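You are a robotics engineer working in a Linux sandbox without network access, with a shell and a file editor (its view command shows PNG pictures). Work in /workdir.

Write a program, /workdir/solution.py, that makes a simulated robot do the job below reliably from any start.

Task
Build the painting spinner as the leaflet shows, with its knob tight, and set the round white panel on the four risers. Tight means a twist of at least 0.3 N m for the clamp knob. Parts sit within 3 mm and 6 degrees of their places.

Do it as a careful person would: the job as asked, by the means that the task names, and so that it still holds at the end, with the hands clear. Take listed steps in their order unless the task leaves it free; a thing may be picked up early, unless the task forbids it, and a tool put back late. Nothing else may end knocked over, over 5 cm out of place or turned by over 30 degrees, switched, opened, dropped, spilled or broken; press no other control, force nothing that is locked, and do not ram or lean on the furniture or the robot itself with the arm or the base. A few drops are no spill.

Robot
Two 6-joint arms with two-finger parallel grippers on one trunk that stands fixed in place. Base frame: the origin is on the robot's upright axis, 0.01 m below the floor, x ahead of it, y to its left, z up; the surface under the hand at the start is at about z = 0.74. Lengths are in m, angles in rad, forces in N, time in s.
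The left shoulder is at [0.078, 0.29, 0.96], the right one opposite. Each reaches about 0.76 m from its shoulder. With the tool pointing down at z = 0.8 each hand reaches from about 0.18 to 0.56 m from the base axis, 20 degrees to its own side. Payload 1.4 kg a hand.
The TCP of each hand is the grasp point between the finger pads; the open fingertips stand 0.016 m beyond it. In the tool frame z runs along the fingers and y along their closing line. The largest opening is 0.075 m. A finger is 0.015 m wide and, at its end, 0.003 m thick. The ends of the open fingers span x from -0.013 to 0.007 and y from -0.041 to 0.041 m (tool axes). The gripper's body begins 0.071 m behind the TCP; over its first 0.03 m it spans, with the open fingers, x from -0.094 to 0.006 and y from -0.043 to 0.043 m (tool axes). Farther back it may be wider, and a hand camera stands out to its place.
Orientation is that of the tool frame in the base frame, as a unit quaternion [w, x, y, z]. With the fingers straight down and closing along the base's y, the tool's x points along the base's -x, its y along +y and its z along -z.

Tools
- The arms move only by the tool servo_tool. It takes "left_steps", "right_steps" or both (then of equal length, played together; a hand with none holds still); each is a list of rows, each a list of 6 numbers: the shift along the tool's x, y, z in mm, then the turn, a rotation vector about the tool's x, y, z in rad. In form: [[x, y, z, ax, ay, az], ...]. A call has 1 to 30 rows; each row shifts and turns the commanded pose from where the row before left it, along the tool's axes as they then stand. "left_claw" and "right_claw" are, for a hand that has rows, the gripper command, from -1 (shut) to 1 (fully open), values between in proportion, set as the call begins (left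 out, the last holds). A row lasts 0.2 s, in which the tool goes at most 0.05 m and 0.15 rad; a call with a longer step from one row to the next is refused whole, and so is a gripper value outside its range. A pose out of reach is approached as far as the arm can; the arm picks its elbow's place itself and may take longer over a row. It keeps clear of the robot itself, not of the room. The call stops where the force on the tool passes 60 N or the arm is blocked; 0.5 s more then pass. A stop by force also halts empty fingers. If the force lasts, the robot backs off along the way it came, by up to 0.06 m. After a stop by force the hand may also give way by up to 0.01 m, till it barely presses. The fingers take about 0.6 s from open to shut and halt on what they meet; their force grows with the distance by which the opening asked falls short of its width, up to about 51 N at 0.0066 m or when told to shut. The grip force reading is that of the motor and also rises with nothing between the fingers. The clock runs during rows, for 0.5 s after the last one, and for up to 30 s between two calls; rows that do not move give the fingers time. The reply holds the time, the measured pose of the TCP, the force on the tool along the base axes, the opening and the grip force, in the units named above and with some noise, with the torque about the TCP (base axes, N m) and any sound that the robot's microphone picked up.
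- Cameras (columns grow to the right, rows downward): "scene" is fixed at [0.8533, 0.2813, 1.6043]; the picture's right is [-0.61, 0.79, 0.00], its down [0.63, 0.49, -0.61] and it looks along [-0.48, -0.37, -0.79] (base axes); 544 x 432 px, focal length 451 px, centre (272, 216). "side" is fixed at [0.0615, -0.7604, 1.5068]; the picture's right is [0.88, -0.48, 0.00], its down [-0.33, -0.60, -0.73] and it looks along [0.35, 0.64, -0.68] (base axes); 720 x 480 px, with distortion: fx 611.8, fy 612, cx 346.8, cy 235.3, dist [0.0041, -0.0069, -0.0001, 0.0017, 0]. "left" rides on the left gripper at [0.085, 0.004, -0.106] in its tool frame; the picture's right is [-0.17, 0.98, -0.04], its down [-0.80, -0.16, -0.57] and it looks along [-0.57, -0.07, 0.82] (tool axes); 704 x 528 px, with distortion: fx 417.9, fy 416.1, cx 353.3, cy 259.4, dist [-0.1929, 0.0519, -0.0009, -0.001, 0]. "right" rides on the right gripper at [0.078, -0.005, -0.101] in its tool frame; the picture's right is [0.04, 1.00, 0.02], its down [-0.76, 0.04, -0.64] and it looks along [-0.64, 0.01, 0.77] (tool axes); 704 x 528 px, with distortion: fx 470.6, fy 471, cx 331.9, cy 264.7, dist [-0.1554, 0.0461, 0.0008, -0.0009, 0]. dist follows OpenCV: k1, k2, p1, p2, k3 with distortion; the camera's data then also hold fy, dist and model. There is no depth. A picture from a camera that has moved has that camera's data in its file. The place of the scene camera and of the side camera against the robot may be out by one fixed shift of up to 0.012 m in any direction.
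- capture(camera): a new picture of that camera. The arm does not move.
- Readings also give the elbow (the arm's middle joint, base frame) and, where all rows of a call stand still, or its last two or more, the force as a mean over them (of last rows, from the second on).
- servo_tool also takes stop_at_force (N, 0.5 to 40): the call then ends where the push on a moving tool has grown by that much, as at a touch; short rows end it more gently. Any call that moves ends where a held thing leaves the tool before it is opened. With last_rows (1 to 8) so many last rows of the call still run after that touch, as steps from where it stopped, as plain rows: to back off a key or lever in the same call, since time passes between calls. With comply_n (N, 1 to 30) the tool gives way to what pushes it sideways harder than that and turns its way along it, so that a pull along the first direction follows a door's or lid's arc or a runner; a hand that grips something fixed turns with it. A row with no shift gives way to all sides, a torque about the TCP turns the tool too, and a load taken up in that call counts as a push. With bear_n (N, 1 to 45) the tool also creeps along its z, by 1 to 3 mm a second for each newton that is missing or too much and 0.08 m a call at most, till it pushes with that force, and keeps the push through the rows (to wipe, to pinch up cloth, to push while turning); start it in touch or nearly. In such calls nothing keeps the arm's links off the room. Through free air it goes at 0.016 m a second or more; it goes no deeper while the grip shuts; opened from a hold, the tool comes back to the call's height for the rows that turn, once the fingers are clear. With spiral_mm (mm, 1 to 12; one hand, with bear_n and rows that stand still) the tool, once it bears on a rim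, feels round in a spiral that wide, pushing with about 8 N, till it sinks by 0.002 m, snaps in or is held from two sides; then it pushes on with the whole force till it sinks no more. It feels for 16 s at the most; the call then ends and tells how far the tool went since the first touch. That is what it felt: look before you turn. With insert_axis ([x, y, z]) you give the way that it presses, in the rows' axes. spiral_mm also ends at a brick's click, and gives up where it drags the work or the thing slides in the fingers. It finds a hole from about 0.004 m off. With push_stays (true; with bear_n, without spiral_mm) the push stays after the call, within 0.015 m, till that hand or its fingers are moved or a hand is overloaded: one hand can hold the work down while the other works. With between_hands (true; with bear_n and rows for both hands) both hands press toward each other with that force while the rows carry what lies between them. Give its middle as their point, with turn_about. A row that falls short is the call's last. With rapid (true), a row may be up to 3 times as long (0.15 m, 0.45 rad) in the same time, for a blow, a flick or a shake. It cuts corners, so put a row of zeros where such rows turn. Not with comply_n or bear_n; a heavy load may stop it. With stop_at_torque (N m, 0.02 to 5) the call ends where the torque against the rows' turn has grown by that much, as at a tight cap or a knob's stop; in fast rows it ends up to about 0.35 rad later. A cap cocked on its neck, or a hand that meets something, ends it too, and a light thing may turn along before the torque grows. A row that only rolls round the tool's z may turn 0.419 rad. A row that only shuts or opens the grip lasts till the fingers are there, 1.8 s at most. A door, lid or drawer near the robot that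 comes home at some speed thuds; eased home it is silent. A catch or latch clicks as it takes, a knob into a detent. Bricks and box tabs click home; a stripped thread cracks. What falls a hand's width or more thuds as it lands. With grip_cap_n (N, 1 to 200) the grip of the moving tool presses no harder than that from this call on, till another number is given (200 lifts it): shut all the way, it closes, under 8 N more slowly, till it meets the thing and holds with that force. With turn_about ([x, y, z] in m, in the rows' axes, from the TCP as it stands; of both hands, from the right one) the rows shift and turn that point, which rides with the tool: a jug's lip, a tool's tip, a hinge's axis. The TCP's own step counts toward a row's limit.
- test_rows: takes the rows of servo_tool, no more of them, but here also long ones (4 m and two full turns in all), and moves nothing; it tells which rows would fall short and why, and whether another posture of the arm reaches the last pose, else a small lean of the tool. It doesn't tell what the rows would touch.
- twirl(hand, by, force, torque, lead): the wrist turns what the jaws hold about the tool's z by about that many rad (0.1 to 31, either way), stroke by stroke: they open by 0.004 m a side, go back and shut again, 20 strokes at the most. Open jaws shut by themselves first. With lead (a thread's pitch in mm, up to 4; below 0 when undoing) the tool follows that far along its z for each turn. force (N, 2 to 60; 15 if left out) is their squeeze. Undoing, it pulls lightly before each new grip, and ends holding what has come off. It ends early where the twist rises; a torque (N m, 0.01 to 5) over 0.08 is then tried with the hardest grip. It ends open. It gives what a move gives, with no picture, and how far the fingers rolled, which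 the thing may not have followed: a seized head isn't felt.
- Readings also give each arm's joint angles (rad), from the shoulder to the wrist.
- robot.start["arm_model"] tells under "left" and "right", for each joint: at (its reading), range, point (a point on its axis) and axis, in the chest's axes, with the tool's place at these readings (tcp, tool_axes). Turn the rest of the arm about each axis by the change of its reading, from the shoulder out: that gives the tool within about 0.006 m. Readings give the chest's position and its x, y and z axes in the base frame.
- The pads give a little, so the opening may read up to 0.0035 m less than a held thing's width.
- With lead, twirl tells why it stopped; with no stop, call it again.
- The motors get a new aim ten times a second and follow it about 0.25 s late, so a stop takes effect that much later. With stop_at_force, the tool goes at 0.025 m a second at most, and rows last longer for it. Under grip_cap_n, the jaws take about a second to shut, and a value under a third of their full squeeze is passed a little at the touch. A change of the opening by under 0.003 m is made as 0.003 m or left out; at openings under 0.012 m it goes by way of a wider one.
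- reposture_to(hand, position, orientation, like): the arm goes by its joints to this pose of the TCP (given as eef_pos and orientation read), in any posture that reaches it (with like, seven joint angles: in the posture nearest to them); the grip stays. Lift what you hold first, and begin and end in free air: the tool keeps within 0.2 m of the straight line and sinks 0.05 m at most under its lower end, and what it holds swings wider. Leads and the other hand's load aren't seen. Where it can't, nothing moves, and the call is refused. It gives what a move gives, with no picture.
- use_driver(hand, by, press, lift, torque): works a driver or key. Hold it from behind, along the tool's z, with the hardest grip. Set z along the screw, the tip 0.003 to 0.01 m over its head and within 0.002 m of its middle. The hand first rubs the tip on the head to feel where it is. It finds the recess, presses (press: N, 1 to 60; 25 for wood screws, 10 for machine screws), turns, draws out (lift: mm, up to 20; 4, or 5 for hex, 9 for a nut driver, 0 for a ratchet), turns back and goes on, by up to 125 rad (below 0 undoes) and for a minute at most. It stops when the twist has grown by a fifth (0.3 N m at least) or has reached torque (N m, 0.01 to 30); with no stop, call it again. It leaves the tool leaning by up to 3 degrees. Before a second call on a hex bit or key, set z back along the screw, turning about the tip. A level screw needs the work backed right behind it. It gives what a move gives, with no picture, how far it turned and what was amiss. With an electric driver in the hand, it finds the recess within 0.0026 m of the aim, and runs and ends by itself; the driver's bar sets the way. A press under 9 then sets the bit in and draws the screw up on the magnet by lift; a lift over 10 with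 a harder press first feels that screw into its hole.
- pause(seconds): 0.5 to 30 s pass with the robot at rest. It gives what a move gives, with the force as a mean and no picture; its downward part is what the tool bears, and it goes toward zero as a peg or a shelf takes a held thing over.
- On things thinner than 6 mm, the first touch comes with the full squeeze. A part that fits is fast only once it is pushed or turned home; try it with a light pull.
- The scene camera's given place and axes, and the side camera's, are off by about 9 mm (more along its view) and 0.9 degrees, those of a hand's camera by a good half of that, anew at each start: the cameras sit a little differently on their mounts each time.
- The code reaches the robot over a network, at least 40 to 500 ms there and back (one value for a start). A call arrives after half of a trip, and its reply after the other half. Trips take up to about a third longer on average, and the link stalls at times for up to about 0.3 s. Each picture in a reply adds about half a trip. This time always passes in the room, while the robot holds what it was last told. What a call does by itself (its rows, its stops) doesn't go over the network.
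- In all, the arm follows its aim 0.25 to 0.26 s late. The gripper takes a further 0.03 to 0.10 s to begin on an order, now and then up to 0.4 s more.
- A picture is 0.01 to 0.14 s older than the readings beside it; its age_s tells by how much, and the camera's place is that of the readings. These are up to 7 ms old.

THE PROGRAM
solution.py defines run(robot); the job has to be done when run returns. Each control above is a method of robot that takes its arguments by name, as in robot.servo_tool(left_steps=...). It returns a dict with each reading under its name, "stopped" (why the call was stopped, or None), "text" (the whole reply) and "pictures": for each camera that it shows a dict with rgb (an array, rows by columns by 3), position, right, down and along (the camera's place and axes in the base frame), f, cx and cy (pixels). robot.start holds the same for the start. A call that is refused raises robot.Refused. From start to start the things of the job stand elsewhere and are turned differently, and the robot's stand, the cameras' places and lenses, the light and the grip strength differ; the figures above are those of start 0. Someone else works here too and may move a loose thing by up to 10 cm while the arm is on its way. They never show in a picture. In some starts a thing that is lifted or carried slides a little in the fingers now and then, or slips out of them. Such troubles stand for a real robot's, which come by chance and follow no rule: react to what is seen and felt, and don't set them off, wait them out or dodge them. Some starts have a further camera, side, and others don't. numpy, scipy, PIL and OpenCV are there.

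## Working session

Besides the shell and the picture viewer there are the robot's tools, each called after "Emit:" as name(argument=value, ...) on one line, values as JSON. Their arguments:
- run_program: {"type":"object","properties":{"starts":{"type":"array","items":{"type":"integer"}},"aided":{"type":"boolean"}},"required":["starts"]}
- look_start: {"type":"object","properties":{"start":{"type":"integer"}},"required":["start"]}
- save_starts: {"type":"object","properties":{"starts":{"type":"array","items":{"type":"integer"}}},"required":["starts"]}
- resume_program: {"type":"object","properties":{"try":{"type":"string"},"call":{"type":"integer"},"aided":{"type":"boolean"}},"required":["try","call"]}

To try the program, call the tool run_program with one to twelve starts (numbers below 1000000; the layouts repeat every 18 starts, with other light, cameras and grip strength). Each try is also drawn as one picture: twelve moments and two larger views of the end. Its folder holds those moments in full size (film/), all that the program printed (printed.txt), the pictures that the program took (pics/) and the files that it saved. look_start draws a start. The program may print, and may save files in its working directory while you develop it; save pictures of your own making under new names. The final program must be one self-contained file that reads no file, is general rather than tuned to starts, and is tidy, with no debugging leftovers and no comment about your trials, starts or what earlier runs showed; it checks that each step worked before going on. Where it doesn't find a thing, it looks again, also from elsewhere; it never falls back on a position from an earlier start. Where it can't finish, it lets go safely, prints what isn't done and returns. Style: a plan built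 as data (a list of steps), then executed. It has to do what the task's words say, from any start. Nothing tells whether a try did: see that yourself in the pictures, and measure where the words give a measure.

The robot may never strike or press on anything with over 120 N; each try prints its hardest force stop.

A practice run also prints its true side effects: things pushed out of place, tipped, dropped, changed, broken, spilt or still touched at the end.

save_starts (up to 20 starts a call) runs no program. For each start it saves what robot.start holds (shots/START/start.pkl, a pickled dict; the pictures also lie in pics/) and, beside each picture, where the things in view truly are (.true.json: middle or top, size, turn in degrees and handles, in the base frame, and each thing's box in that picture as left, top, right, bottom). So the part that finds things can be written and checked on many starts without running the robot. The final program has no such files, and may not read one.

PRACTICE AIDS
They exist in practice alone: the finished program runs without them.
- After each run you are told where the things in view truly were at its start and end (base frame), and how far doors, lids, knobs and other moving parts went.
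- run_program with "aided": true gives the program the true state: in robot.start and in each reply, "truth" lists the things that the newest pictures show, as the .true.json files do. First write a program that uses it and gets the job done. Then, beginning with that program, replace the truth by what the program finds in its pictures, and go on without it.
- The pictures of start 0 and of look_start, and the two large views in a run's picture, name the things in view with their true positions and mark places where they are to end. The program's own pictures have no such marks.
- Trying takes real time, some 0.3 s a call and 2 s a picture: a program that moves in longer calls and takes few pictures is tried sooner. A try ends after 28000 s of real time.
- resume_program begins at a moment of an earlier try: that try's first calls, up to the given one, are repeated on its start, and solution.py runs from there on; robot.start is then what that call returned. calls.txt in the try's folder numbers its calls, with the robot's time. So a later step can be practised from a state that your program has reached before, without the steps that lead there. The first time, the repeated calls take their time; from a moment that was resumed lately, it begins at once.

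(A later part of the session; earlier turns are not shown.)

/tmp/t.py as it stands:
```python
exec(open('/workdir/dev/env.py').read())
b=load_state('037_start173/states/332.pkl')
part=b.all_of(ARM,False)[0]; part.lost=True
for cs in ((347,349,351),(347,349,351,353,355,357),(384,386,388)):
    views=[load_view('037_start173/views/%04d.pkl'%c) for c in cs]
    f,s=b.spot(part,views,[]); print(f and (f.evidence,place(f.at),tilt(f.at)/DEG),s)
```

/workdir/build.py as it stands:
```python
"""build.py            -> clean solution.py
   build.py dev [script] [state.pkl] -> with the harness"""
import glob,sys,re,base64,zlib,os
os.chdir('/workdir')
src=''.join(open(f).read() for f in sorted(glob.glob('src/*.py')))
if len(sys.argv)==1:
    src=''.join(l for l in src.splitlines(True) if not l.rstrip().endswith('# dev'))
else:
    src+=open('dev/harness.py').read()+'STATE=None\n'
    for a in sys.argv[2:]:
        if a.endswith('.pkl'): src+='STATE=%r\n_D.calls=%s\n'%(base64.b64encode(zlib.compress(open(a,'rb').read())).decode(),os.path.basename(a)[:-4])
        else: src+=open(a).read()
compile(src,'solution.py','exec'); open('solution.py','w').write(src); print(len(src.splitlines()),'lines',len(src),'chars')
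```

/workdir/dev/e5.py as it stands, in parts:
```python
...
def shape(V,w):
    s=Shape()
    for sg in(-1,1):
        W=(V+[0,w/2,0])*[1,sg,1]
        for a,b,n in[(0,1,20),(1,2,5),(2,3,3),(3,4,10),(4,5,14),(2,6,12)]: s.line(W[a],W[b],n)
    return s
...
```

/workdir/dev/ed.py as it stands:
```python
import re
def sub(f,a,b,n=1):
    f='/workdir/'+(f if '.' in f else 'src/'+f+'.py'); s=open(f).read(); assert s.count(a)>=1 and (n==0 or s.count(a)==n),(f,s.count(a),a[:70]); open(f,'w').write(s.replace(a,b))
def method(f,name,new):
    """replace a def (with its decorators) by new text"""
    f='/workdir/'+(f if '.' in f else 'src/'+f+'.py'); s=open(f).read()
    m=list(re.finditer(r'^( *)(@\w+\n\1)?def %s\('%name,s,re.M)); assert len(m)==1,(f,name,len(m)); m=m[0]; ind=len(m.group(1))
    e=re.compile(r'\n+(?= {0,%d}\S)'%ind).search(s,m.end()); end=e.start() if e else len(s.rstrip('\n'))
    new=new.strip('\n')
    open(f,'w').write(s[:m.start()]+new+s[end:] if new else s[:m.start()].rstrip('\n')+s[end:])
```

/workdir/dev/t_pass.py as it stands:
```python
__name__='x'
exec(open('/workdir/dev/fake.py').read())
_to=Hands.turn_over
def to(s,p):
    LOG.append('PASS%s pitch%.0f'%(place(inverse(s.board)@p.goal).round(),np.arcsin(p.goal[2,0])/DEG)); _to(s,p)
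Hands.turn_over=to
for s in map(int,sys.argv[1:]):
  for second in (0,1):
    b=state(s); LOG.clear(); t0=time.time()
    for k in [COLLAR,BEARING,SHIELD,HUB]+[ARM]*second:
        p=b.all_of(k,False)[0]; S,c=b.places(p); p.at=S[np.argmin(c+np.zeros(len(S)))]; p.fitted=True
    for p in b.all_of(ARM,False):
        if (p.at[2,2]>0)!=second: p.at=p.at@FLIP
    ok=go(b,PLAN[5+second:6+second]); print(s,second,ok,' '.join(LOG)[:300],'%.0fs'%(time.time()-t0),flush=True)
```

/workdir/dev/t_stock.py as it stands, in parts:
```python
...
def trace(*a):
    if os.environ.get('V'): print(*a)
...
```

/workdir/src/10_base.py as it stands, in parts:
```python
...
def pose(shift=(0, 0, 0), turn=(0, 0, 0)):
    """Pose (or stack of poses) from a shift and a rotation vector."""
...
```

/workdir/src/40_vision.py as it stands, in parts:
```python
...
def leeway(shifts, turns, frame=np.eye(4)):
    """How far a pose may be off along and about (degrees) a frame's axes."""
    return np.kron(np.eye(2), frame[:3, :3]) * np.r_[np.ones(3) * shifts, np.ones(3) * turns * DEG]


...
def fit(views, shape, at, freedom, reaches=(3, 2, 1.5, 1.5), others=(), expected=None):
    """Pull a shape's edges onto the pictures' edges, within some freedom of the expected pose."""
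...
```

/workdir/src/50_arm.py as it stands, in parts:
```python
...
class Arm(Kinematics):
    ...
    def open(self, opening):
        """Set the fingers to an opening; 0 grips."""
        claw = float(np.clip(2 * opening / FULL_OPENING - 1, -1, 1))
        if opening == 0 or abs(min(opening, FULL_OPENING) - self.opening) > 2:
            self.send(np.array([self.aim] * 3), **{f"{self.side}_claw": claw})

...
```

```bash
cd /workdir; cat /tmp/bash_jobs.1000/aa60b5995ecb/rc 2>/dev/null; grep -v "runs on\|  spot" /tmp/bash_jobs.1000/aa60b5995ecb/stdout | cut -c1-260 | tail -50; grep -n "runs_on\|exposure\|cost=EASY" src/*.py | cut -c1-170; ps aux | grep "t.py" | head -3
```

```text
0
exec(open('/workdir/dev/env.py').read())
def trace(*a):
    if os.environ.get('V'): print(*a)
def trace_fit(*a):
    if a[0]=='found': print(a[2].kind.name.split()[-1][:4],'%.2f'%a[4],end=' ')
def none(*a): print('closer look',a[0].round(),end=' '); raise NoWay('x')
for run in sorted(sum([glob.glob('/workdir/runs/'+p) for p in sys.argv[1:]],[])):
    S=sorted(int(os.path.basename(f)[:-4]) for f in glob.glob(run+'/states/*.pkl'))
    if not S: continue
    r=run.split('/')[-1]; b=load_state(f'{r}/states/{S[0]}.pkl'); old=b.parts
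    vs=[load_view(f) for f in sorted(glob.glob(run+'/views/*.pkl')) if int(f[-8:-4])<=S[0]]
    b.survey=lambda:vs; b.look_from_sides=none; t=time.time(); b.take_stock(); out=[]
    out+=['MISSED '+q.kind.name for q in old if not q.lost and all(p.lost or norm(place(p.at)-place(q.at))>5 for p in b.parts)]
    for p in b.parts:
        if p.lost: out.append('LOST '+p.kind.name); continue
        d=min([norm(place(p.at)-place(q.at))+abs(abs(p.at[2,2])-abs(q.at[2,2]))*20 for q in old if q.kind is p.kind and not q.lost] or [99])
        if d>1.5: out.append('%s %.1f'%(p.kind.name,d))
    print(r,'%.0fs'%(time.time()-t),out,flush=True)
"""t_seek.py RUN STATE kindword[:index] from to"""
exec(open('/workdir/dev/env.py').read())
def trace_fit(tag,v,p,f,*m):
    print(tag,p.kind.name,'%.2f'%f.score,f.count,place(f.at).round(),'tilt %.0f'%(tilt(f.at)/DEG))
    cv2.imwrite('/tmp/a.png',np.hstack([zoom(x,[(p.shape,f.at)],place(f.at),p.shape.size*1.5+10) for x in b.views_of(p,place(f.at),vs)])[...,::-1])
run,st,w,a,z=sys.argv[1:6]; b=load_state(f'{run}/states/{st}.pkl'); w,_,i=w.partition(':')
vs=[load_view(f) for f in sorted(glob.glob(f'/workdir/runs/{run}/views/*.pkl')) if int(a)<=int(f[-8:-4])<=int(z)]
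p=[p for p in b.parts if w in p.kind.name][int(i or 0)]; print('was',place(p.at)); p.lost=True; p.fitted=False
for x in b.arms: x.load=None
t=time.time(); f,w=b.spot(p,vs,[]); print(time.time()-t,w)
if f: trace_fit('found',vs,p,f); print(untwist(f.at).tolist())
(np.float64(0.13127160649263409), array([ 563.31, -111.06,  821.75]), np.float64(148.58872516479914)) False
(np.float64(0.04301312039899059), array([ 311.8 , -171.14,  747.27]), np.float64(5.196299866155995)) False
(np.float64(0.16430663137621648), array([555.04, -51.71, 830.41]), np.float64(149.62848925224773)) False
src/40_vision.py:193:def runs_on(views, shape, found, others):
src/65_finder.py:111:            if not (part.kind is ARM and runs_on(views, part.shape, found, others)):
src/70_hands.py:186:        best, exposure = Carry(), (place(poses) - place(self.board)) @ [-.02, 0, .02] + 3 * np.abs(poses[:, 2, 0])
src/70_hands.py:189:            giving = costs + exposure[:, None] + self.strain(giver, poses[:, None] @ grips, 0, 100 * DEG)
src/80_build.py:266:        return plan and replace(plan, cost=EASY)
agent      534  0.0  0.0   4320  2668 ?        S    10:29   0:00 grep t.py
```

```bash
cd /workdir && cat > /tmp/e.py <<'EOF'
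exec(open('/workdir/dev/ed.py').read())
method('40_vision','runs_on','''
def runs_on(views, shape, found, others):
    """Whether a long shape fits about as well half its length on, as it does along an edge of the board."""
    fits = [fit(views, shape, found.at @ pose(sign * shape.size * X), leeway(1, .3), (2, 1.5), others)
            for sign in (-1, 1)]
    trace("  runs on", found.score, max(each.score * min(each.count / (found.count + 1), 1) for each in fits))  # dev
    return any(each.score * min(each.count, found.count) > .7 * found.score * found.count for each in fits)
''')
EOF
python /tmp/e.py; export OMP_NUM_THREADS=1; (V=1 timeout 560 python dev/t_stock.py '037_start17*' '033_start16[0-2]' > /tmp/o1 2>&1 & V=1 timeout 560 python dev/t_stock.py '037_start18*' '033_start16[3-6]' > /tmp/o2 2>&1; wait); cat /tmp/o1 /tmp/o2 | grep -o "runs on .*" | awk '$3>.3{printf "%.2f/%.2f ",$3,$4/$3}'; echo; cat /tmp/o1 /tmp/o2 | grep -o "03[37]_start.*"
```

```text
0.64/0.34 0.66/0.32 0.71/0.37 0.72/0.34 0.71/0.33 0.70/0.30 0.75/0.30 0.73/0.31 0.68/0.37 0.71/0.33 0.72/0.33 0.72/0.30 0.69/0.33 0.75/0.30 0.70/0.34 0.72/0.30 0.68/0.38 0.55/0.44 0.65/0.31 0.69/0.31 0.70/0.37 0.73/0.34 0.70/0.33 0.73/0.30 0.67/0.36 0.62/0.30 0.64/0.33 0.67/0.32 0.67/0.32 0.72/0.31 0.70/0.32 0.70/0.27 0.70/0.33 0.72/0.30 0.68/0.32 0.68/0.40 0.66/0.33 0.70/0.31 
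033_start160 45s []
033_start161 51s []
033_start162 39s []
037_start173 40s []
037_start174 33s []
037_start175 35s []
037_start176 45s []
037_start177 34s []
037_start178 64s []
033_start163 46s []
033_start164 41s []
033_start165 46s []
033_start166 36s []
037_start180 31s []
037_start181 57s []
037_start183 58s []
037_start186 53s []
037_start187 31s []
037_start188 41s []
```

```bash
cd /workdir && export OMP_NUM_THREADS=1; (timeout 570 python dev/t_pass.py 12 0 1 2 3 4 5 6 > /tmp/o1 2>&1 &  timeout 570 python dev/t_pass.py 16 8 9 10 11 13 14 15 17 > /tmp/o2 2>&1; wait); cat /tmp/o1 /tmp/o2 | cut -c1-130; grep -n -i "reach" runs/042_start195/calls.txt | head -5; awk 'length>120 && !/# dev$/' src/*.py
```

```text
12 0 True PASS[ 18.  51. 187.] pitch1 arm:l4.0/16/98 arm:r0.6/84/40 11s
12 1 True PASS[-17. 133. 218.] pitch-31 arm:l4.0/16/90 arm:r0.6/77/40 11s
0 0 True PASS[ 12. 182. 154.] pitch-53 arm:l4.0/8/48 arm:r1.0/85/40 15s
0 1 True PASS[ 32. 204. 169.] pitch-67 arm:l4.0/0/83 arm:r0.6/60/40 12s
1 0 True PASS[ 19. 131. 180.] pitch-51 arm:l4.0/16/35 arm:r1.0/89/40 16s
1 1 True PASS[-89. 157. 172.] pitch67 arm:r4.0/32/76 arm:l0.7/36/40 16s
2 0 True PASS[ 16. 219. 126.] pitch27 arm:l4.0/40/78 arm:r0.4/71/32 12s
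2 1 True PASS[ 36. 214. 193.] pitch36 arm:l4.0/40/77 arm:r0.7/57/40 14s
3 0 True PASS[ 26.  87. 213.] pitch69 arm:l4.0/16/85 spin-25 arm:r1.1/42/40 19s
3 1 True PASS[-64.  43. 192.] pitch-79 arm:r4.0/24/75 arm:l0.7/41/40 15s
4 0 True PASS[ 20. 126. 181.] pitch-55 arm:l4.0/0/75 arm:r0.6/71/40 13s
4 1 True PASS[ 27. 119. 215.] pitch33 arm:l4.0/32/71 arm:r0.7/71/40 12s
5 0 True PASS[ -9.  36. 164.] pitch-9 arm:l4.0/0/91 arm:r0.4/85/32 16s
5 1 True PASS[  9.  98. 245.] pitch2 arm:l4.0/24/87 arm:r0.4/91/32 11s
6 0 True PASS[  9.  83. 178.] pitch56 arm:l4.0/24/33 arm:r1.1/83/40 14s
6 1 True PASS[ 17. 103. 213.] pitch28 arm:l4.0/24/80 arm:r0.4/74/32 13s
16 0 True PASS[  7. 313. 107.] pitch5 arm:l4.0/8/75 arm:r0.6/38/40 6s
16 1 True PASS[-77. 284.  83.] pitch11 arm:l4.0/8/61 arm:r0.2/33/24 6s
8 0 True PASS[ 31. 141. 194.] pitch-16 arm:l4.0/0/87 arm:r0.6/82/40 15s
8 1 True PASS[ 27. 121. 173.] pitch-18 arm:l4.0/40/79 arm:r0.4/80/32 12s
9 0 True PASS[ 25. 236. 222.] pitch-38 arm:l4.0/32/46 arm:r2.0/86/40 13s
9 1 True PASS[-58. 188. 177.] pitch-55 arm:l4.0/32/85 arm:r0.7/33/40 17s
10 0 True PASS[ 18.  80. 237.] pitch35 arm:l4.0/24/43 arm:r2.0/93/40 16s
10 1 True PASS[ 30.  71. 203.] pitch15 arm:l4.0/24/82 arm:r0.4/84/32 15s
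11 0 True PASS[-20.  35. 173.] pitch-10 arm:l4.0/16/88 arm:r0.4/85/32 14s
11 1 True PASS[-28. 160. 170.] pitch22 arm:l4.0/24/79 arm:r0.6/78/40 12s
13 0 True PASS[-42.  89. 200.] pitch8 arm:l4.0/16/90 arm:r0.2/84/24 15s
13 1 True PASS[ 11.  67. 219.] pitch11 arm:l4.0/0/93 arm:r0.1/90/16 15s
14 0 True PASS[  9. 121. 184.] pitch-53 arm:l4.0/8/45 arm:r1.1/87/40 16s
14 1 True PASS[ 29.  69. 231.] pitch-5 arm:l4.0/32/88 arm:r0.1/89/8 14s
15 0 True PASS[-15.  60. 200.] pitch53 arm:l4.0/24/33 arm:r1.3/85/40 15s
15 1 True PASS[ 22. 132. 175.] pitch-42 arm:l4.0/8/87 arm:r0.4/67/32 14s
17 0 True PASS[-17. 128. 179.] pitch51 arm:l4.0/24/28 arm:r0.9/88/40 15s
17 1 True PASS[-30. 148. 218.] pitch58 arm:l4.0/32/39 arm:r1.7/76/40 15s
```

```bash
cd /workdir && mkdir -p hist/043 && cp src/*.py hist/043/ && python build.py dev
```

```text
2701 lines 139188 chars
```

Emit:
run_program(starts=[192,196,195,202,203,204,205,206,207,210,214,209], aided=true)

```text
start 192: the program ran to its end; ended at 1537 s after 758 calls; force stops 0; side effects: none; picture: runs/043_start192/film.png
truly, at the start (base frame, m): spacer collar middle [0.717, 0.229, 0.763], turned -59.0 degrees; ball bearing middle [0.638, 0.329, 0.746], turned -24.0 degrees; drip shield middle [0.414, 0.188, 0.755], turned 143.0 degrees; spinner hub middle [0.469, 0.259, 0.784], turned 178.0 degrees; wide washer middle [0.556, 0.176, 0.77], turned -98.0 degrees; spinner arm middle [0.586, 0.024, 0.762], turned -14.0 degrees; spinner arm middle [0.561, 0.116, 0.762], turned 174.0 degrees; panel riser middle [0.446, -0.215, 0.783], turned -33.0 degrees; panel riser middle [0.498, -0.219, 0.783], turned 110.0 degrees; panel riser middle [0.549, -0.224, 0.783], turned 168.0 degrees; panel riser middle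 [0.601, -0.228, 0.783], turned 67.0 degrees; round painting panel middle [0.556, -0.345, 0.812], turned -82.0 degrees; clamp knob middle [0.502, 0.2, 0.763], turned -45.0 degrees
truly, at the end (base frame, m): spacer collar middle [0.577, -0.091, 0.785], turned -105.0 degrees; ball bearing middle [0.577, -0.091, 0.798], turned 165.0 degrees; drip shield middle [0.577, -0.091, 0.808], turned -13.0 degrees; spinner hub middle [0.577, -0.091, 0.842], turned -143.0 degrees; wide washer middle [0.577, -0.09, 0.863], turned -145.0 degrees; spinner arm middle [0.577, -0.09, 0.855], turned -52.0 degrees; spinner arm middle [0.576, -0.09, 0.855], turned -143.0 degrees; panel riser middle [0.638, -0.169, 0.875], turned -61.0 degrees; panel riser middle [0.655, -0.03, 0.875], turned 31.0 degrees; panel riser middle [0.515, -0.013, 0.875], turned 14.0 degrees; panel riser middle [0.498, -0.151, 0.876], turned 77.0 degrees; round painting panel middle [0.577, -0.091, 0.892], turned -52.0 degrees; clamp knob middle [0.577, -0.091, 0.873], turned -23.0 degrees; spinner work board middle [0.561, -0.088, 0.773], turned -95.0 degrees; spinner foot middle [0.576, -0.091, 0.796], turned -96.0 degrees
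The spinner is built.

start 196: the program ran to its end; ended at 1482 s after 704 calls; force stops 0; side effects: none; picture: runs/043_start196/film.png
truly, at the start (base frame, m): spacer collar middle [0.566, 0.07, 0.744], turned -163.0 degrees; ball bearing middle [0.389, 0.068, 0.742], turned 109.0 degrees; drip shield middle [0.357, -0.106, 0.741], turned -93.0 degrees; spinner hub middle [0.552, -0.095, 0.765], turned 15.0 degrees; wide washer middle [0.49, 0.037, 0.751], turned 101.0 degrees; spinner arm middle [0.611, 0.21, 0.728], turned -4.0 degrees; spinner arm middle [0.5, -0.038, 0.743], turned -180.0 degrees; panel riser middle [0.385, -0.358, 0.764], turned 45.0 degrees; panel riser middle [0.437, -0.361, 0.764], turned 104.0 degrees; panel riser middle [0.488, -0.365, 0.764], turned -166.0 degrees; panel riser middle [0.54, -0.369, 0.764], turned -154.0 degrees; round painting panel middle [0.488, -0.538, 0.794], turned -92.0 degrees; clamp knob middle [0.431, -0.1, 0.744], turned 67.0 degrees; spinner foot middle [0.508, -0.229, 0.778], turned -94.0 degrees; spinner work board middle [0.498, -0.229, 0.755], turned -94.0 degrees
truly, at the end (base frame, m): spacer collar middle [0.507, -0.229, 0.766], turned 108.0 degrees; ball bearing middle [0.508, -0.229, 0.779], turned 56.0 degrees; drip shield middle [0.507, -0.23, 0.79], turned 47.0 degrees; spinner hub middle [0.508, -0.23, 0.824], turned -51.0 degrees; wide washer middle [0.508, -0.23, 0.845], turned 61.0 degrees; spinner arm middle [0.508, -0.23, 0.837], turned -140.0 degrees; spinner arm middle [0.508, -0.23, 0.837], turned 130.0 degrees; panel riser middle [0.585, -0.166, 0.857], turned -14.0 degrees; panel riser middle [0.572, -0.306, 0.857], turned 33.0 degrees; panel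 riser middle [0.444, -0.154, 0.857], turned 48.0 degrees; panel riser middle [0.431, -0.294, 0.857], turned 55.0 degrees; round painting panel middle [0.509, -0.23, 0.874], turned -36.0 degrees; clamp knob middle [0.508, -0.23, 0.854], turned -171.0 degrees; spinner work board middle [0.499, -0.229, 0.755], turned -94.0 degrees; spinner foot middle [0.508, -0.229, 0.778], turned -94.0 degrees
Could not yet put the hub on the spindle: the hub is not where it was
The spinner is built.

start 195: the program ran to its end; ended at 1253 s after 686 calls; force stops 0; side effects: none; picture: runs/043_start195/film.png
truly, at the start (base frame, m): spacer collar middle [0.415, 0.151, 0.748], turned -91.0 degrees; ball bearing middle [0.312, 0.32, 0.746], turned 77.0 degrees; drip shield middle [0.605, 0.19, 0.745], turned -93.0 degrees; spinner hub middle [0.576, 0.274, 0.77], turned -92.0 degrees; wide washer middle [0.437, 0.184, 0.755], turned -105.0 degrees; spinner arm middle [0.476, 0.056, 0.747], turned -172.0 degrees; spinner arm middle [0.454, 0.111, 0.747], turned -168.0 degrees; panel riser middle [0.358, -0.216, 0.768], turned 18.0 degrees; panel riser middle [0.41, -0.217, 0.768], turned -13.0 degrees; panel riser middle [0.462, -0.217, 0.768], turned -133.0 degrees; panel riser middle [0.514, -0.218, 0.768], turned -88.0 degrees; round painting panel middle [0.493, -0.359, 0.798], turned -52.0 degrees; clamp knob middle [0.318, 0.198, 0.748], turned -90.0 degrees; spinner foot middle [0.473, -0.081, 0.782], turned -91.0 degrees; spinner work board middle [0.463, -0.081, 0.759], turned -91.0 degrees
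truly, at the end (base frame, m): spacer collar middle [0.474, -0.08, 0.77], turned -170.0 degrees; ball bearing middle [0.473, -0.081, 0.784], turned 55.0 degrees; drip shield middle [0.473, -0.081, 0.794], turned -180.0 degrees; spinner hub middle [0.473, -0.08, 0.828], turned -138.0 degrees; wide washer middle [0.473, -0.081, 0.849], turned 150.0 degrees; spinner arm middle [0.473, -0.08, 0.841], turned 133.0 degrees; spinner arm middle [0.473, -0.08, 0.841], turned -138.0 degrees; panel riser middle [0.548, -0.014, 0.861], turned 6.0 degrees; panel riser middle [0.541, -0.154, 0.861], turned -59.0 degrees; panel riser middle [0.405, -0.007, 0.861], turned -5.0 degrees; panel riser middle [0.399, -0.147, 0.862], turned 54.0 degrees; round painting panel middle [0.473, -0.08, 0.878], turned -13.0 degrees; clamp knob middle [0.473, -0.08, 0.859], turned -20.0 degrees; spinner work board middle [0.464, -0.081, 0.759], turned -91.0 degrees; spinner foot middle [0.473, -0.081, 0.782], turned -91.0 degrees
The spinner is built.

start 202: the program ran to its end; ended at 1363 s after 752 calls; force stops 0; side effects: none; picture: runs/043_start202/film.png
truly, at the start (base frame, m): spacer collar middle [0.616, 0.225, 0.744], turned -126.0 degrees; ball bearing middle [0.546, 0.163, 0.742], turned 19.0 degrees; drip shield middle [0.508, 0.282, 0.741], turned 157.0 degrees; spinner hub middle [0.584, 0.303, 0.766], turned 95.0 degrees; wide washer middle [0.49, 0.188, 0.751], turned 93.0 degrees; spinner arm middle [0.524, 0.045, 0.743], turned 175.0 degrees; spinner arm middle [0.507, 0.112, 0.743], turned -172.0 degrees; panel riser middle [0.406, -0.224, 0.765], turned 45.0 degrees; panel riser middle [0.46, -0.224, 0.765], turned 54.0 degrees; panel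 riser middle [0.513, -0.225, 0.765], turned -102.0 degrees; panel riser middle [0.567, -0.226, 0.765], turned 2.0 degrees; round painting panel middle [0.543, -0.363, 0.795], turned -65.0 degrees; clamp knob middle [0.705, 0.191, 0.728], turned -146.0 degrees; spinner foot middle [0.525, -0.084, 0.779], turned -91.0 degrees; spinner work board middle [0.515, -0.084, 0.755], turned -91.0 degrees
truly, at the end (base frame, m): spacer collar middle [0.525, -0.084, 0.767], turned -164.0 degrees; ball bearing middle [0.526, -0.084, 0.781], turned 70.0 degrees; drip shield middle [0.526, -0.084, 0.791], turned 171.0 degrees; spinner hub middle [0.526, -0.083, 0.826], turned 100.0 degrees; wide washer middle [0.526, -0.084, 0.848], turned 135.0 degrees; spinner arm middle [0.526, -0.083, 0.84], turned -169.0 degrees; spinner arm middle [0.526, -0.083, 0.84], turned -80.0 degrees; panel riser middle [0.508, 0.018, 0.861], turned 92.0 degrees; panel riser middle [0.627, -0.064, 0.861], turned 41.0 degrees; panel riser middle [0.424, -0.103, 0.861], turned -9.0 degrees; panel riser middle [0.543, -0.185, 0.861], turned -36.0 degrees; round painting panel middle [0.526, -0.083, 0.878], turned -41.0 degrees; clamp knob middle [0.526, -0.083, 0.858], turned -38.0 degrees; spinner work board middle [0.515, -0.084, 0.755], turned -91.0 degrees; spinner foot middle [0.526, -0.084, 0.779], turned -91.0 degrees
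Could not yet lay an arm in the hub, notch up: the spinner arm is not where it was
The spinner is built.

start 203: the program ran to its end; ended at 1702 s after 809 calls; force stops 0; side effects: none; picture: runs/043_start203/film.png
truly, at the start (base frame, m): spacer collar middle [0.431, 0.258, 0.75], turned -60.0 degrees; ball bearing middle [0.38, 0.211, 0.749], turned 68.0 degrees; drip shield middle [0.544, 0.27, 0.748], turned -97.0 degrees; spinner hub middle [0.494, 0.374, 0.757], turned 86.0 degrees; wide washer middle [0.479, 0.209, 0.757], turned 104.0 degrees; spinner arm middle [0.498, 0.065, 0.75], turned -174.0 degrees; spinner arm middle [0.496, 0.138, 0.75], turned -164.0 degrees; panel riser middle [0.45, -0.193, 0.77], turned -160.0 degrees; panel riser middle [0.5, -0.187, 0.77], turned 103.0 degrees; panel riser middle [0.551, -0.181, 0.77], turned 129.0 degrees; panel riser middle [0.602, -0.175, 0.77], turned -155.0 degrees; round painting panel middle [0.581, -0.343, 0.8], turned 48.0 degrees; clamp knob middle [0.345, 0.314, 0.751], turned 49.0 degrees; spinner foot middle [0.545, -0.046, 0.784], turned -83.0 degrees; spinner work board middle [0.536, -0.047, 0.761], turned -83.0 degrees
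truly, at the end (base frame, m): spacer collar middle [0.546, -0.046, 0.773], turned -102.0 degrees; ball bearing middle [0.546, -0.046, 0.786], turned 118.0 degrees; drip shield middle [0.546, -0.046, 0.796], turned -118.0 degrees; spinner hub middle [0.546, -0.046, 0.829], turned 98.0 degrees; wide washer middle [0.546, -0.045, 0.85], turned 48.0 degrees; spinner arm middle [0.546, -0.046, 0.842], turned -82.0 degrees; spinner arm middle [0.546, -0.046, 0.842], turned -171.0 degrees; panel riser middle [0.532, 0.052, 0.862], turned 161.0 degrees; panel riser middle [0.644, -0.031, 0.862], turned 140.0 degrees; panel riser middle [0.449, -0.061, 0.863], turned 146.0 degrees; panel riser middle [0.56, -0.143, 0.862], turned -153.0 degrees; round painting panel middle [0.547, -0.047, 0.879], turned 77.0 degrees; clamp knob middle [0.546, -0.046, 0.86], turned -117.0 degrees; spinner work board middle [0.536, -0.047, 0.761], turned -83.0 degrees
Could not yet lay the other arm across it, notch down: the left arm stopped short: out of reach
Could not yet lay the panel on the risers: the panel seems to have moved
The spinner is built.

start 204: the program ran to its end; ended at 1698 s after 771 calls; force stops 0; side effects: none; picture: runs/043_start204/film.png
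truly, at the start (base frame, m): spacer collar middle [0.569, 0.182, 0.749], turned 20.0 degrees; ball bearing middle [0.635, 0.103, 0.743], turned -57.0 degrees; drip shield middle [0.436, 0.243, 0.746], turned -17.0 degrees; spinner hub middle [0.577, 0.236, 0.77], turned 156.0 degrees; wide washer middle [0.443, 0.109, 0.756], turned -116.0 degrees; spinner arm middle [0.45, -0.04, 0.748], turned -179.0 degrees; spinner arm middle [0.479, 0.026, 0.748], turned -7.0 degrees; panel riser middle [0.335, -0.277, 0.769], turned 143.0 degrees; panel riser middle [0.386, -0.282, 0.769], turned -147.0 degrees; panel riser middle [0.437, -0.286, 0.769], turned -39.0 degrees; panel riser middle [0.488, -0.29, 0.769], turned -157.0 degrees; round painting panel middle [0.417, -0.446, 0.798], turned -71.0 degrees; clamp knob middle [0.305, -0.157, 0.749], turned -161.0 degrees; spinner foot middle [0.457, -0.152, 0.782], turned -95.0 degrees; spinner work board middle [0.448, -0.152, 0.76], turned -95.0 degrees; spinner leaflet middle [0.74, -0.188, 0.864], turned -96.0 degrees
truly, at the end (base frame, m): spacer collar middle [0.458, -0.153, 0.771], turned -80.0 degrees; drip shield middle [0.458, -0.153, 0.794], turned -119.0 degrees; spinner hub middle [0.458, -0.153, 0.828], turned 124.0 degrees; wide washer middle [0.458, -0.154, 0.849], turned -90.0 degrees; spinner arm middle [0.458, -0.154, 0.841], turned -146.0 degrees; spinner arm middle [0.458, -0.154, 0.841], turned -54.0 degrees; panel riser middle [0.539, -0.098, 0.861], turned 73.0 degrees; panel riser middle [0.515, -0.234, 0.861], turned 21.0 degrees; panel riser middle [0.4, -0.073, 0.861], turned 94.0 degrees; panel riser middle [0.377, -0.21, 0.861], turned -62.0 degrees; round painting panel middle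 [0.457, -0.153, 0.877], turned -47.0 degrees; clamp knob middle [0.458, -0.153, 0.858], turned -29.0 degrees; spinner work board middle [0.448, -0.152, 0.76], turned -95.0 degrees; spinner foot middle [0.458, -0.153, 0.782], turned -95.0 degrees
Could not yet put the hub on the spindle: the left arm stopped short: stopped in row 10 (left hand): the held thing left the tool; the commanded pose is now the measured one
Could not yet lay an arm in the hub, notch up: the right arm stopped short: stopped in row 5 (right hand): the held thing left the tool; the commanded pose is now the measured one
The spinner is built.

start 205: the program ran to its end; ended at 1178 s after 673 calls; force stops 0; side effects: none; picture: runs/043_start205/film.png
truly, at the start (base frame, m): spacer collar middle [0.24, 0.131, 0.745], turned 162.0 degrees; ball bearing middle [0.447, 0.112, 0.759], turned -98.0 degrees; drip shield middle [0.284, 0.242, 0.758], turned -5.0 degrees; spinner hub middle [0.567, 0.138, 0.783], turned -11.0 degrees; wide washer middle [0.395, 0.13, 0.768], turned -79.0 degrees; spinner arm middle [0.272, -0.103, 0.76], turned 95.0 degrees; spinner arm middle [0.423, 0.049, 0.76], turned 0.0 degrees; panel riser middle [0.322, -0.284, 0.782], turned 35.0 degrees; panel riser middle [0.375, -0.283, 0.782], turned 14.0 degrees; panel riser middle [0.429, -0.283, 0.782], turned -93.0 degrees; panel riser middle [0.482, -0.282, 0.782], turned -23.0 degrees; round painting panel middle [0.451, -0.453, 0.812], turned -137.0 degrees; clamp knob middle [0.516, 0.228, 0.761], turned 35.0 degrees; spinner foot middle [0.437, -0.142, 0.796], turned -89.0 degrees; spinner work board middle [0.427, -0.142, 0.772], turned -89.0 degrees
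truly, at the end (base frame, m): spacer collar middle [0.437, -0.142, 0.784], turned 85.0 degrees; ball bearing middle [0.437, -0.142, 0.798], turned -30.0 degrees; drip shield middle [0.437, -0.142, 0.808], turned -94.0 degrees; spinner hub middle [0.437, -0.142, 0.843], turned -50.0 degrees; wide washer middle [0.437, -0.143, 0.865], turned -131.0 degrees; spinner arm middle [0.437, -0.142, 0.857], turned 41.0 degrees; spinner arm middle [0.437, -0.142, 0.857], turned -48.0 degrees; panel riser middle [0.514, -0.075, 0.877], turned -41.0 degrees; panel riser middle [0.505, -0.219, 0.877], turned -62.0 degrees; panel riser middle [0.369, -0.065, 0.877], turned 36.0 degrees; panel riser middle [0.359, -0.21, 0.877], turned 121.0 degrees; round painting panel middle [0.436, -0.142, 0.894], turned -89.0 degrees; clamp knob middle [0.437, -0.142, 0.874], turned -132.0 degrees; spinner work board middle [0.427, -0.142, 0.772], turned -89.0 degrees; spinner foot middle [0.437, -0.142, 0.796], turned -89.0 degrees
Could not yet put the hub on the spindle: the hub is not where it was
The spinner is built.

start 206: the program ran to its end; ended at 1256 s after 746 calls; force stops 0; side effects: none; picture: runs/043_start206/film.png
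truly, at the start (base frame, m): spacer collar middle [0.316, -0.049, 0.746], turned 92.0 degrees; ball bearing middle [0.641, 0.129, 0.754], turned 103.0 degrees; drip shield middle [0.484, 0.183, 0.753], turned -170.0 degrees; spinner hub middle [0.551, 0.344, 0.757], turned -22.0 degrees; wide washer middle [0.465, 0.133, 0.763], turned 95.0 degrees; spinner arm middle [0.502, -0.021, 0.755], turned -171.0 degrees; spinner arm middle [0.485, 0.07, 0.755], turned 169.0 degrees; panel riser middle [0.401, -0.262, 0.775], turned 142.0 degrees; panel riser middle [0.451, -0.26, 0.775], turned -20.0 degrees; panel riser middle [0.502, -0.259, 0.775], turned 89.0 degrees; panel riser middle [0.553, -0.258, 0.775], turned 26.0 degrees; round painting panel middle [0.514, -0.423, 0.805], turned -100.0 degrees; clamp knob middle [0.476, 0.293, 0.741], turned -155.0 degrees; spinner foot middle [0.508, -0.125, 0.789], turned -89.0 degrees; spinner work board middle [0.499, -0.125, 0.766], turned -89.0 degrees
truly, at the end (base frame, m): spacer collar middle [0.511, -0.117, 0.778], turned 70.0 degrees; ball bearing middle [0.511, -0.117, 0.791], turned 77.0 degrees; drip shield middle [0.51, -0.117, 0.801], turned 62.0 degrees; spinner hub middle [0.51, -0.117, 0.834], turned -49.0 degrees; wide washer middle [0.51, -0.117, 0.855], turned 46.0 degrees; spinner arm middle [0.51, -0.117, 0.847], turned 131.0 degrees; spinner arm middle [0.51, -0.117, 0.847], turned -138.0 degrees; panel riser middle [0.583, -0.051, 0.867], turned 97.0 degrees; panel riser middle [0.575, -0.191, 0.867], turned -96.0 degrees; panel riser middle [0.438, -0.183, 0.867], turned 37.0 degrees; panel riser middle [0.445, -0.043, 0.867], turned 33.0 degrees; round painting panel middle [0.509, -0.116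, 0.883], turned -52.0 degrees; clamp knob middle [0.51, -0.117, 0.864], turned 159.0 degrees; spinner work board middle [0.499, -0.125, 0.766], turned -89.0 degrees; spinner foot middle [0.511, -0.117, 0.789], turned -90.0 degrees
The spinner is built.

start 207: the program ran to its end; ended at 1459 s after 804 calls; force stops 0; side effects: none; picture: runs/043_start207/film.png
truly, at the start (base frame, m): spacer collar middle [0.673, 0.187, 0.747], turned -89.0 degrees; ball bearing middle [0.39, 0.114, 0.755], turned -4.0 degrees; drip shield middle [0.408, 0.252, 0.754], turned -153.0 degrees; spinner hub middle [0.593, 0.164, 0.78], turned -24.0 degrees; wide washer middle [0.448, 0.111, 0.765], turned 83.0 degrees; spinner arm middle [0.439, -0.067, 0.756], turned -154.0 degrees; spinner arm middle [0.496, 0.047, 0.756], turned -163.0 degrees; panel riser middle [0.394, -0.315, 0.778], turned -94.0 degrees; panel riser middle [0.449, -0.312, 0.778], turned -121.0 degrees; panel riser middle [0.503, -0.308, 0.778], turned -73.0 degrees; panel riser middle [0.558, -0.305, 0.778], turned -133.0 degrees; round painting panel middle [0.536, -0.454, 0.81], turned -43.0 degrees; clamp knob middle [0.331, 0.082, 0.758], turned -149.0 degrees; spinner foot middle [0.505, -0.165, 0.793], turned -87.0 degrees; spinner work board middle [0.495, -0.165, 0.769], turned -87.0 degrees
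truly, at the end (base frame, m): spacer collar middle [0.505, -0.165, 0.781], turned 161.0 degrees; ball bearing middle [0.505, -0.165, 0.795], turned -21.0 degrees; drip shield middle [0.505, -0.165, 0.806], turned -98.0 degrees; spinner hub middle [0.505, -0.165, 0.841], turned -60.0 degrees; wide washer middle [0.505, -0.165, 0.863], turned 31.0 degrees; spinner arm middle [0.505, -0.165, 0.855], turned -149.0 degrees; spinner arm middle [0.505, -0.165, 0.855], turned 121.0 degrees; panel riser middle [0.595, -0.111, 0.876], turned -157.0 degrees; panel riser middle [0.559, -0.254, 0.876], turned -156.0 degrees; panel riser middle [0.45, -0.075, 0.876], turned 127.0 degrees; panel riser middle [0.415, -0.218, 0.876], turned 50.0 degrees; round painting panel middle [0.504, -0.165, 0.894], turned -10.0 degrees; clamp knob middle [0.505, -0.165, 0.873], turned -68.0 degrees; spinner work board middle [0.495, -0.165, 0.769], turned -87.0 degrees; spinner foot middle [0.505, -0.164, 0.793], turned -87.0 degrees
Could not yet put the ball bearing on the collar: the right arm stopped short: stopped in row 5 (right hand): the held thing left the tool; the commanded pose is now the measured one
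Could not yet put the ball bearing on the collar: the ball bearing is not between the fingers
The spinner is built.

start 210: the program ran to its end; ended at 1706 s after 860 calls; force stops 0; side effects: none; picture: runs/043_start210/film.png
truly, at the start (base frame, m): spacer collar middle [0.717, 0.229, 0.763], turned -59.0 degrees; ball bearing middle [0.638, 0.329, 0.746], turned -24.0 degrees; drip shield middle [0.414, 0.188, 0.755], turned 143.0 degrees; spinner hub middle [0.47, 0.259, 0.784], turned 178.0 degrees; wide washer middle [0.557, 0.176, 0.77], turned -98.0 degrees; spinner arm middle [0.586, 0.024, 0.762], turned -14.0 degrees; spinner arm middle [0.561, 0.116, 0.762], turned 174.0 degrees; panel riser middle [0.446, -0.215, 0.783], turned -33.0 degrees; panel riser middle [0.498, -0.219, 0.783], turned 110.0 degrees; panel riser middle [0.549, -0.224, 0.783], turned 168.0 degrees; panel riser middle [0.601, -0.228, 0.783], turned 67.0 degrees; round painting panel middle [0.555, -0.345, 0.812], turned -82.0 degrees; clamp knob middle [0.502, 0.199, 0.763], turned -45.0 degrees
truly, at the end (base frame, m): spacer collar middle [0.569, -0.087, 0.785], turned -60.0 degrees; ball bearing middle [0.57, -0.087, 0.798], turned -152.0 degrees; drip shield middle [0.57, -0.087, 0.808], turned 136.0 degrees; spinner hub middle [0.57, -0.088, 0.842], turned -24.0 degrees; wide washer middle [0.57, -0.088, 0.863], turned -29.0 degrees; spinner arm middle [0.57, -0.088, 0.855], turned -23.0 degrees; spinner arm middle [0.57, -0.088, 0.855], turned 67.0 degrees; panel riser middle [0.446, -0.215, 0.783], turned -33.0 degrees; panel riser middle [0.498, -0.219, 0.783], turned 110.0 degrees; panel riser middle [0.549, -0.224, 0.783],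 turned 168.0 degrees; panel riser middle [0.601, -0.228, 0.783], turned 67.0 degrees; round painting panel middle [0.555, -0.349, 0.812], turned -81.0 degrees; clamp knob middle [0.57, -0.088, 0.873], turned -66.0 degrees; spinner work board middle [0.561, -0.088, 0.773], turned -95.0 degrees; spinner foot middle [0.57, -0.087, 0.796], turned -95.0 degrees
Could not yet set riser 1 in its arm's middle hole: the riser is not where it was
Could not yet set riser 1 in its arm's middle hole: the riser is not where it was
Could not yet set riser 1 in its arm's middle hole: the riser is not where it was
Could not yet set riser 1 in its arm's middle hole: the riser is not where it was
Could not yet set riser 1 in its arm's middle hole: the riser is not where it was
Could not yet set riser 1 in its arm's middle hole: the riser is not where it was
Could not yet set riser 1 in its arm's middle hole: the riser is not where it was
Could not yet set riser 1 in its arm's middle hole: the riser is not where it was
Could not yet set riser 1 in its arm's middle hole: the riser is not where it was
Not done: set riser 1 in its arm's middle hole; set riser 2 in its arm's middle hole; set riser 3 in its arm's middle hole; set riser 4 in its arm's middle hole; see that all four risers stand; lay the panel on the risers

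start 214: the program ran to its end; ended at 1372 s after 711 calls; force stops 0; side effects: none; picture: runs/043_start214/film.png
truly, at the start (base frame, m): spacer collar middle [0.566, 0.07, 0.744], turned -163.0 degrees; ball bearing middle [0.389, 0.068, 0.742], turned 109.0 degrees; drip shield middle [0.357, -0.106, 0.741], turned -93.0 degrees; spinner hub middle [0.552, -0.095, 0.765], turned 15.0 degrees; wide washer middle [0.49, 0.037, 0.751], turned 101.0 degrees; spinner arm middle [0.608, 0.186, 0.732], turned -5.0 degrees; spinner arm middle [0.5, -0.038, 0.743], turned -180.0 degrees; panel riser middle [0.385, -0.358, 0.764], turned 45.0 degrees; panel riser middle [0.437, -0.361, 0.764], turned 104.0 degrees; panel riser middle [0.488, -0.365, 0.764], turned -166.0 degrees; panel riser middle [0.54, -0.369, 0.764], turned -154.0 degrees; round painting panel middle [0.488, -0.538, 0.794], turned -92.0 degrees; clamp knob middle [0.431, -0.1, 0.744], turned 67.0 degrees; spinner foot middle [0.508, -0.229, 0.778], turned -94.0 degrees; spinner work board middle [0.498, -0.229, 0.755], turned -94.0 degrees
truly, at the end (base frame, m): spacer collar middle [0.508, -0.23, 0.766], turned 128.0 degrees; ball bearing middle [0.508, -0.23, 0.779], turned 54.0 degrees; drip shield middle [0.508, -0.23, 0.79], turned 43.0 degrees; spinner hub middle [0.508, -0.23, 0.824], turned 38.0 degrees; spinner arm middle [0.508, -0.23, 0.837], turned -142.0 degrees; spinner arm middle [0.508, -0.23, 0.837], turned 129.0 degrees; panel riser middle [0.587, -0.168, 0.857], turned -9.0 degrees; panel riser middle [0.571, -0.307, 0.857], turned 33.0 degrees; panel riser middle [0.445, -0.152, 0.857], turned 47.0 degrees; panel riser middle [0.429, -0.291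, 0.857], turned 60.0 degrees; round painting panel middle [0.507, -0.229, 0.874], turned -39.0 degrees; clamp knob middle [0.508, -0.23, 0.854], turned 32.0 degrees; spinner work board middle [0.498, -0.229, 0.755], turned -94.0 degrees; spinner foot middle [0.508, -0.23, 0.778], turned -94.0 degrees
The spinner is built.

start 209: the program ran to its end; ended at 1347 s after 724 calls; force stops 0; side effects: none; picture: runs/043_start209/film.png
truly, at the start (base frame, m): spacer collar middle [0.355, -0.119, 0.746], turned 135.0 degrees; ball bearing middle [0.427, 0.232, 0.744], turned -151.0 degrees; drip shield middle [0.542, 0.34, 0.738], turned 85.0 degrees; spinner hub middle [0.378, -0.034, 0.768], turned 121.0 degrees; wide washer middle [0.456, 0.185, 0.753], turned 89.0 degrees; spinner arm middle [0.469, 0.044, 0.745], turned -169.0 degrees; spinner arm middle [0.46, 0.129, 0.745], turned 19.0 degrees; panel riser middle [0.377, -0.217, 0.767], turned 128.0 degrees; panel riser middle [0.429, -0.217, 0.767], turned -118.0 degrees; panel riser middle [0.481, -0.217, 0.767], turned -132.0 degrees; panel riser middle [0.534, -0.218, 0.767], turned -53.0 degrees; round painting panel middle [0.516, -0.347, 0.797], turned -170.0 degrees; clamp knob middle [0.362, 0.236, 0.747], turned 145.0 degrees; spinner foot middle [0.492, -0.08, 0.78], turned -90.0 degrees; spinner work board middle [0.482, -0.08, 0.757], turned -90.0 degrees
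truly, at the end (base frame, m): spacer collar middle [0.492, -0.08, 0.769], turned 74.0 degrees; ball bearing middle [0.493, -0.08, 0.782], turned -129.0 degrees; drip shield middle [0.493, -0.08, 0.793], turned -70.0 degrees; spinner hub middle [0.493, -0.08, 0.827], turned 43.0 degrees; wide washer middle [0.493, -0.08, 0.848], turned -20.0 degrees; spinner arm middle [0.493, -0.08, 0.84], turned 134.0 degrees; spinner arm middle [0.493, -0.08, 0.84], turned 43.0 degrees; panel riser middle [0.566, -0.011, 0.86], turned 86.0 degrees; panel riser middle [0.563, -0.152, 0.86], turned 168.0 degrees; panel riser middle [0.42, -0.149, 0.86], turned 5.0 degrees; panel riser middle [0.423, -0.009, 0.86], turned 51.0 degrees; round painting panel middle [0.492, -0.081, 0.877], turned -135.0 degrees; clamp knob middle [0.493, -0.08, 0.857], turned -76.0 degrees; spinner work board middle [0.483, -0.08, 0.757], turned -90.0 degrees; spinner foot middle [0.493, -0.08, 0.78], turned -90.0 degrees
The spinner is built.
```

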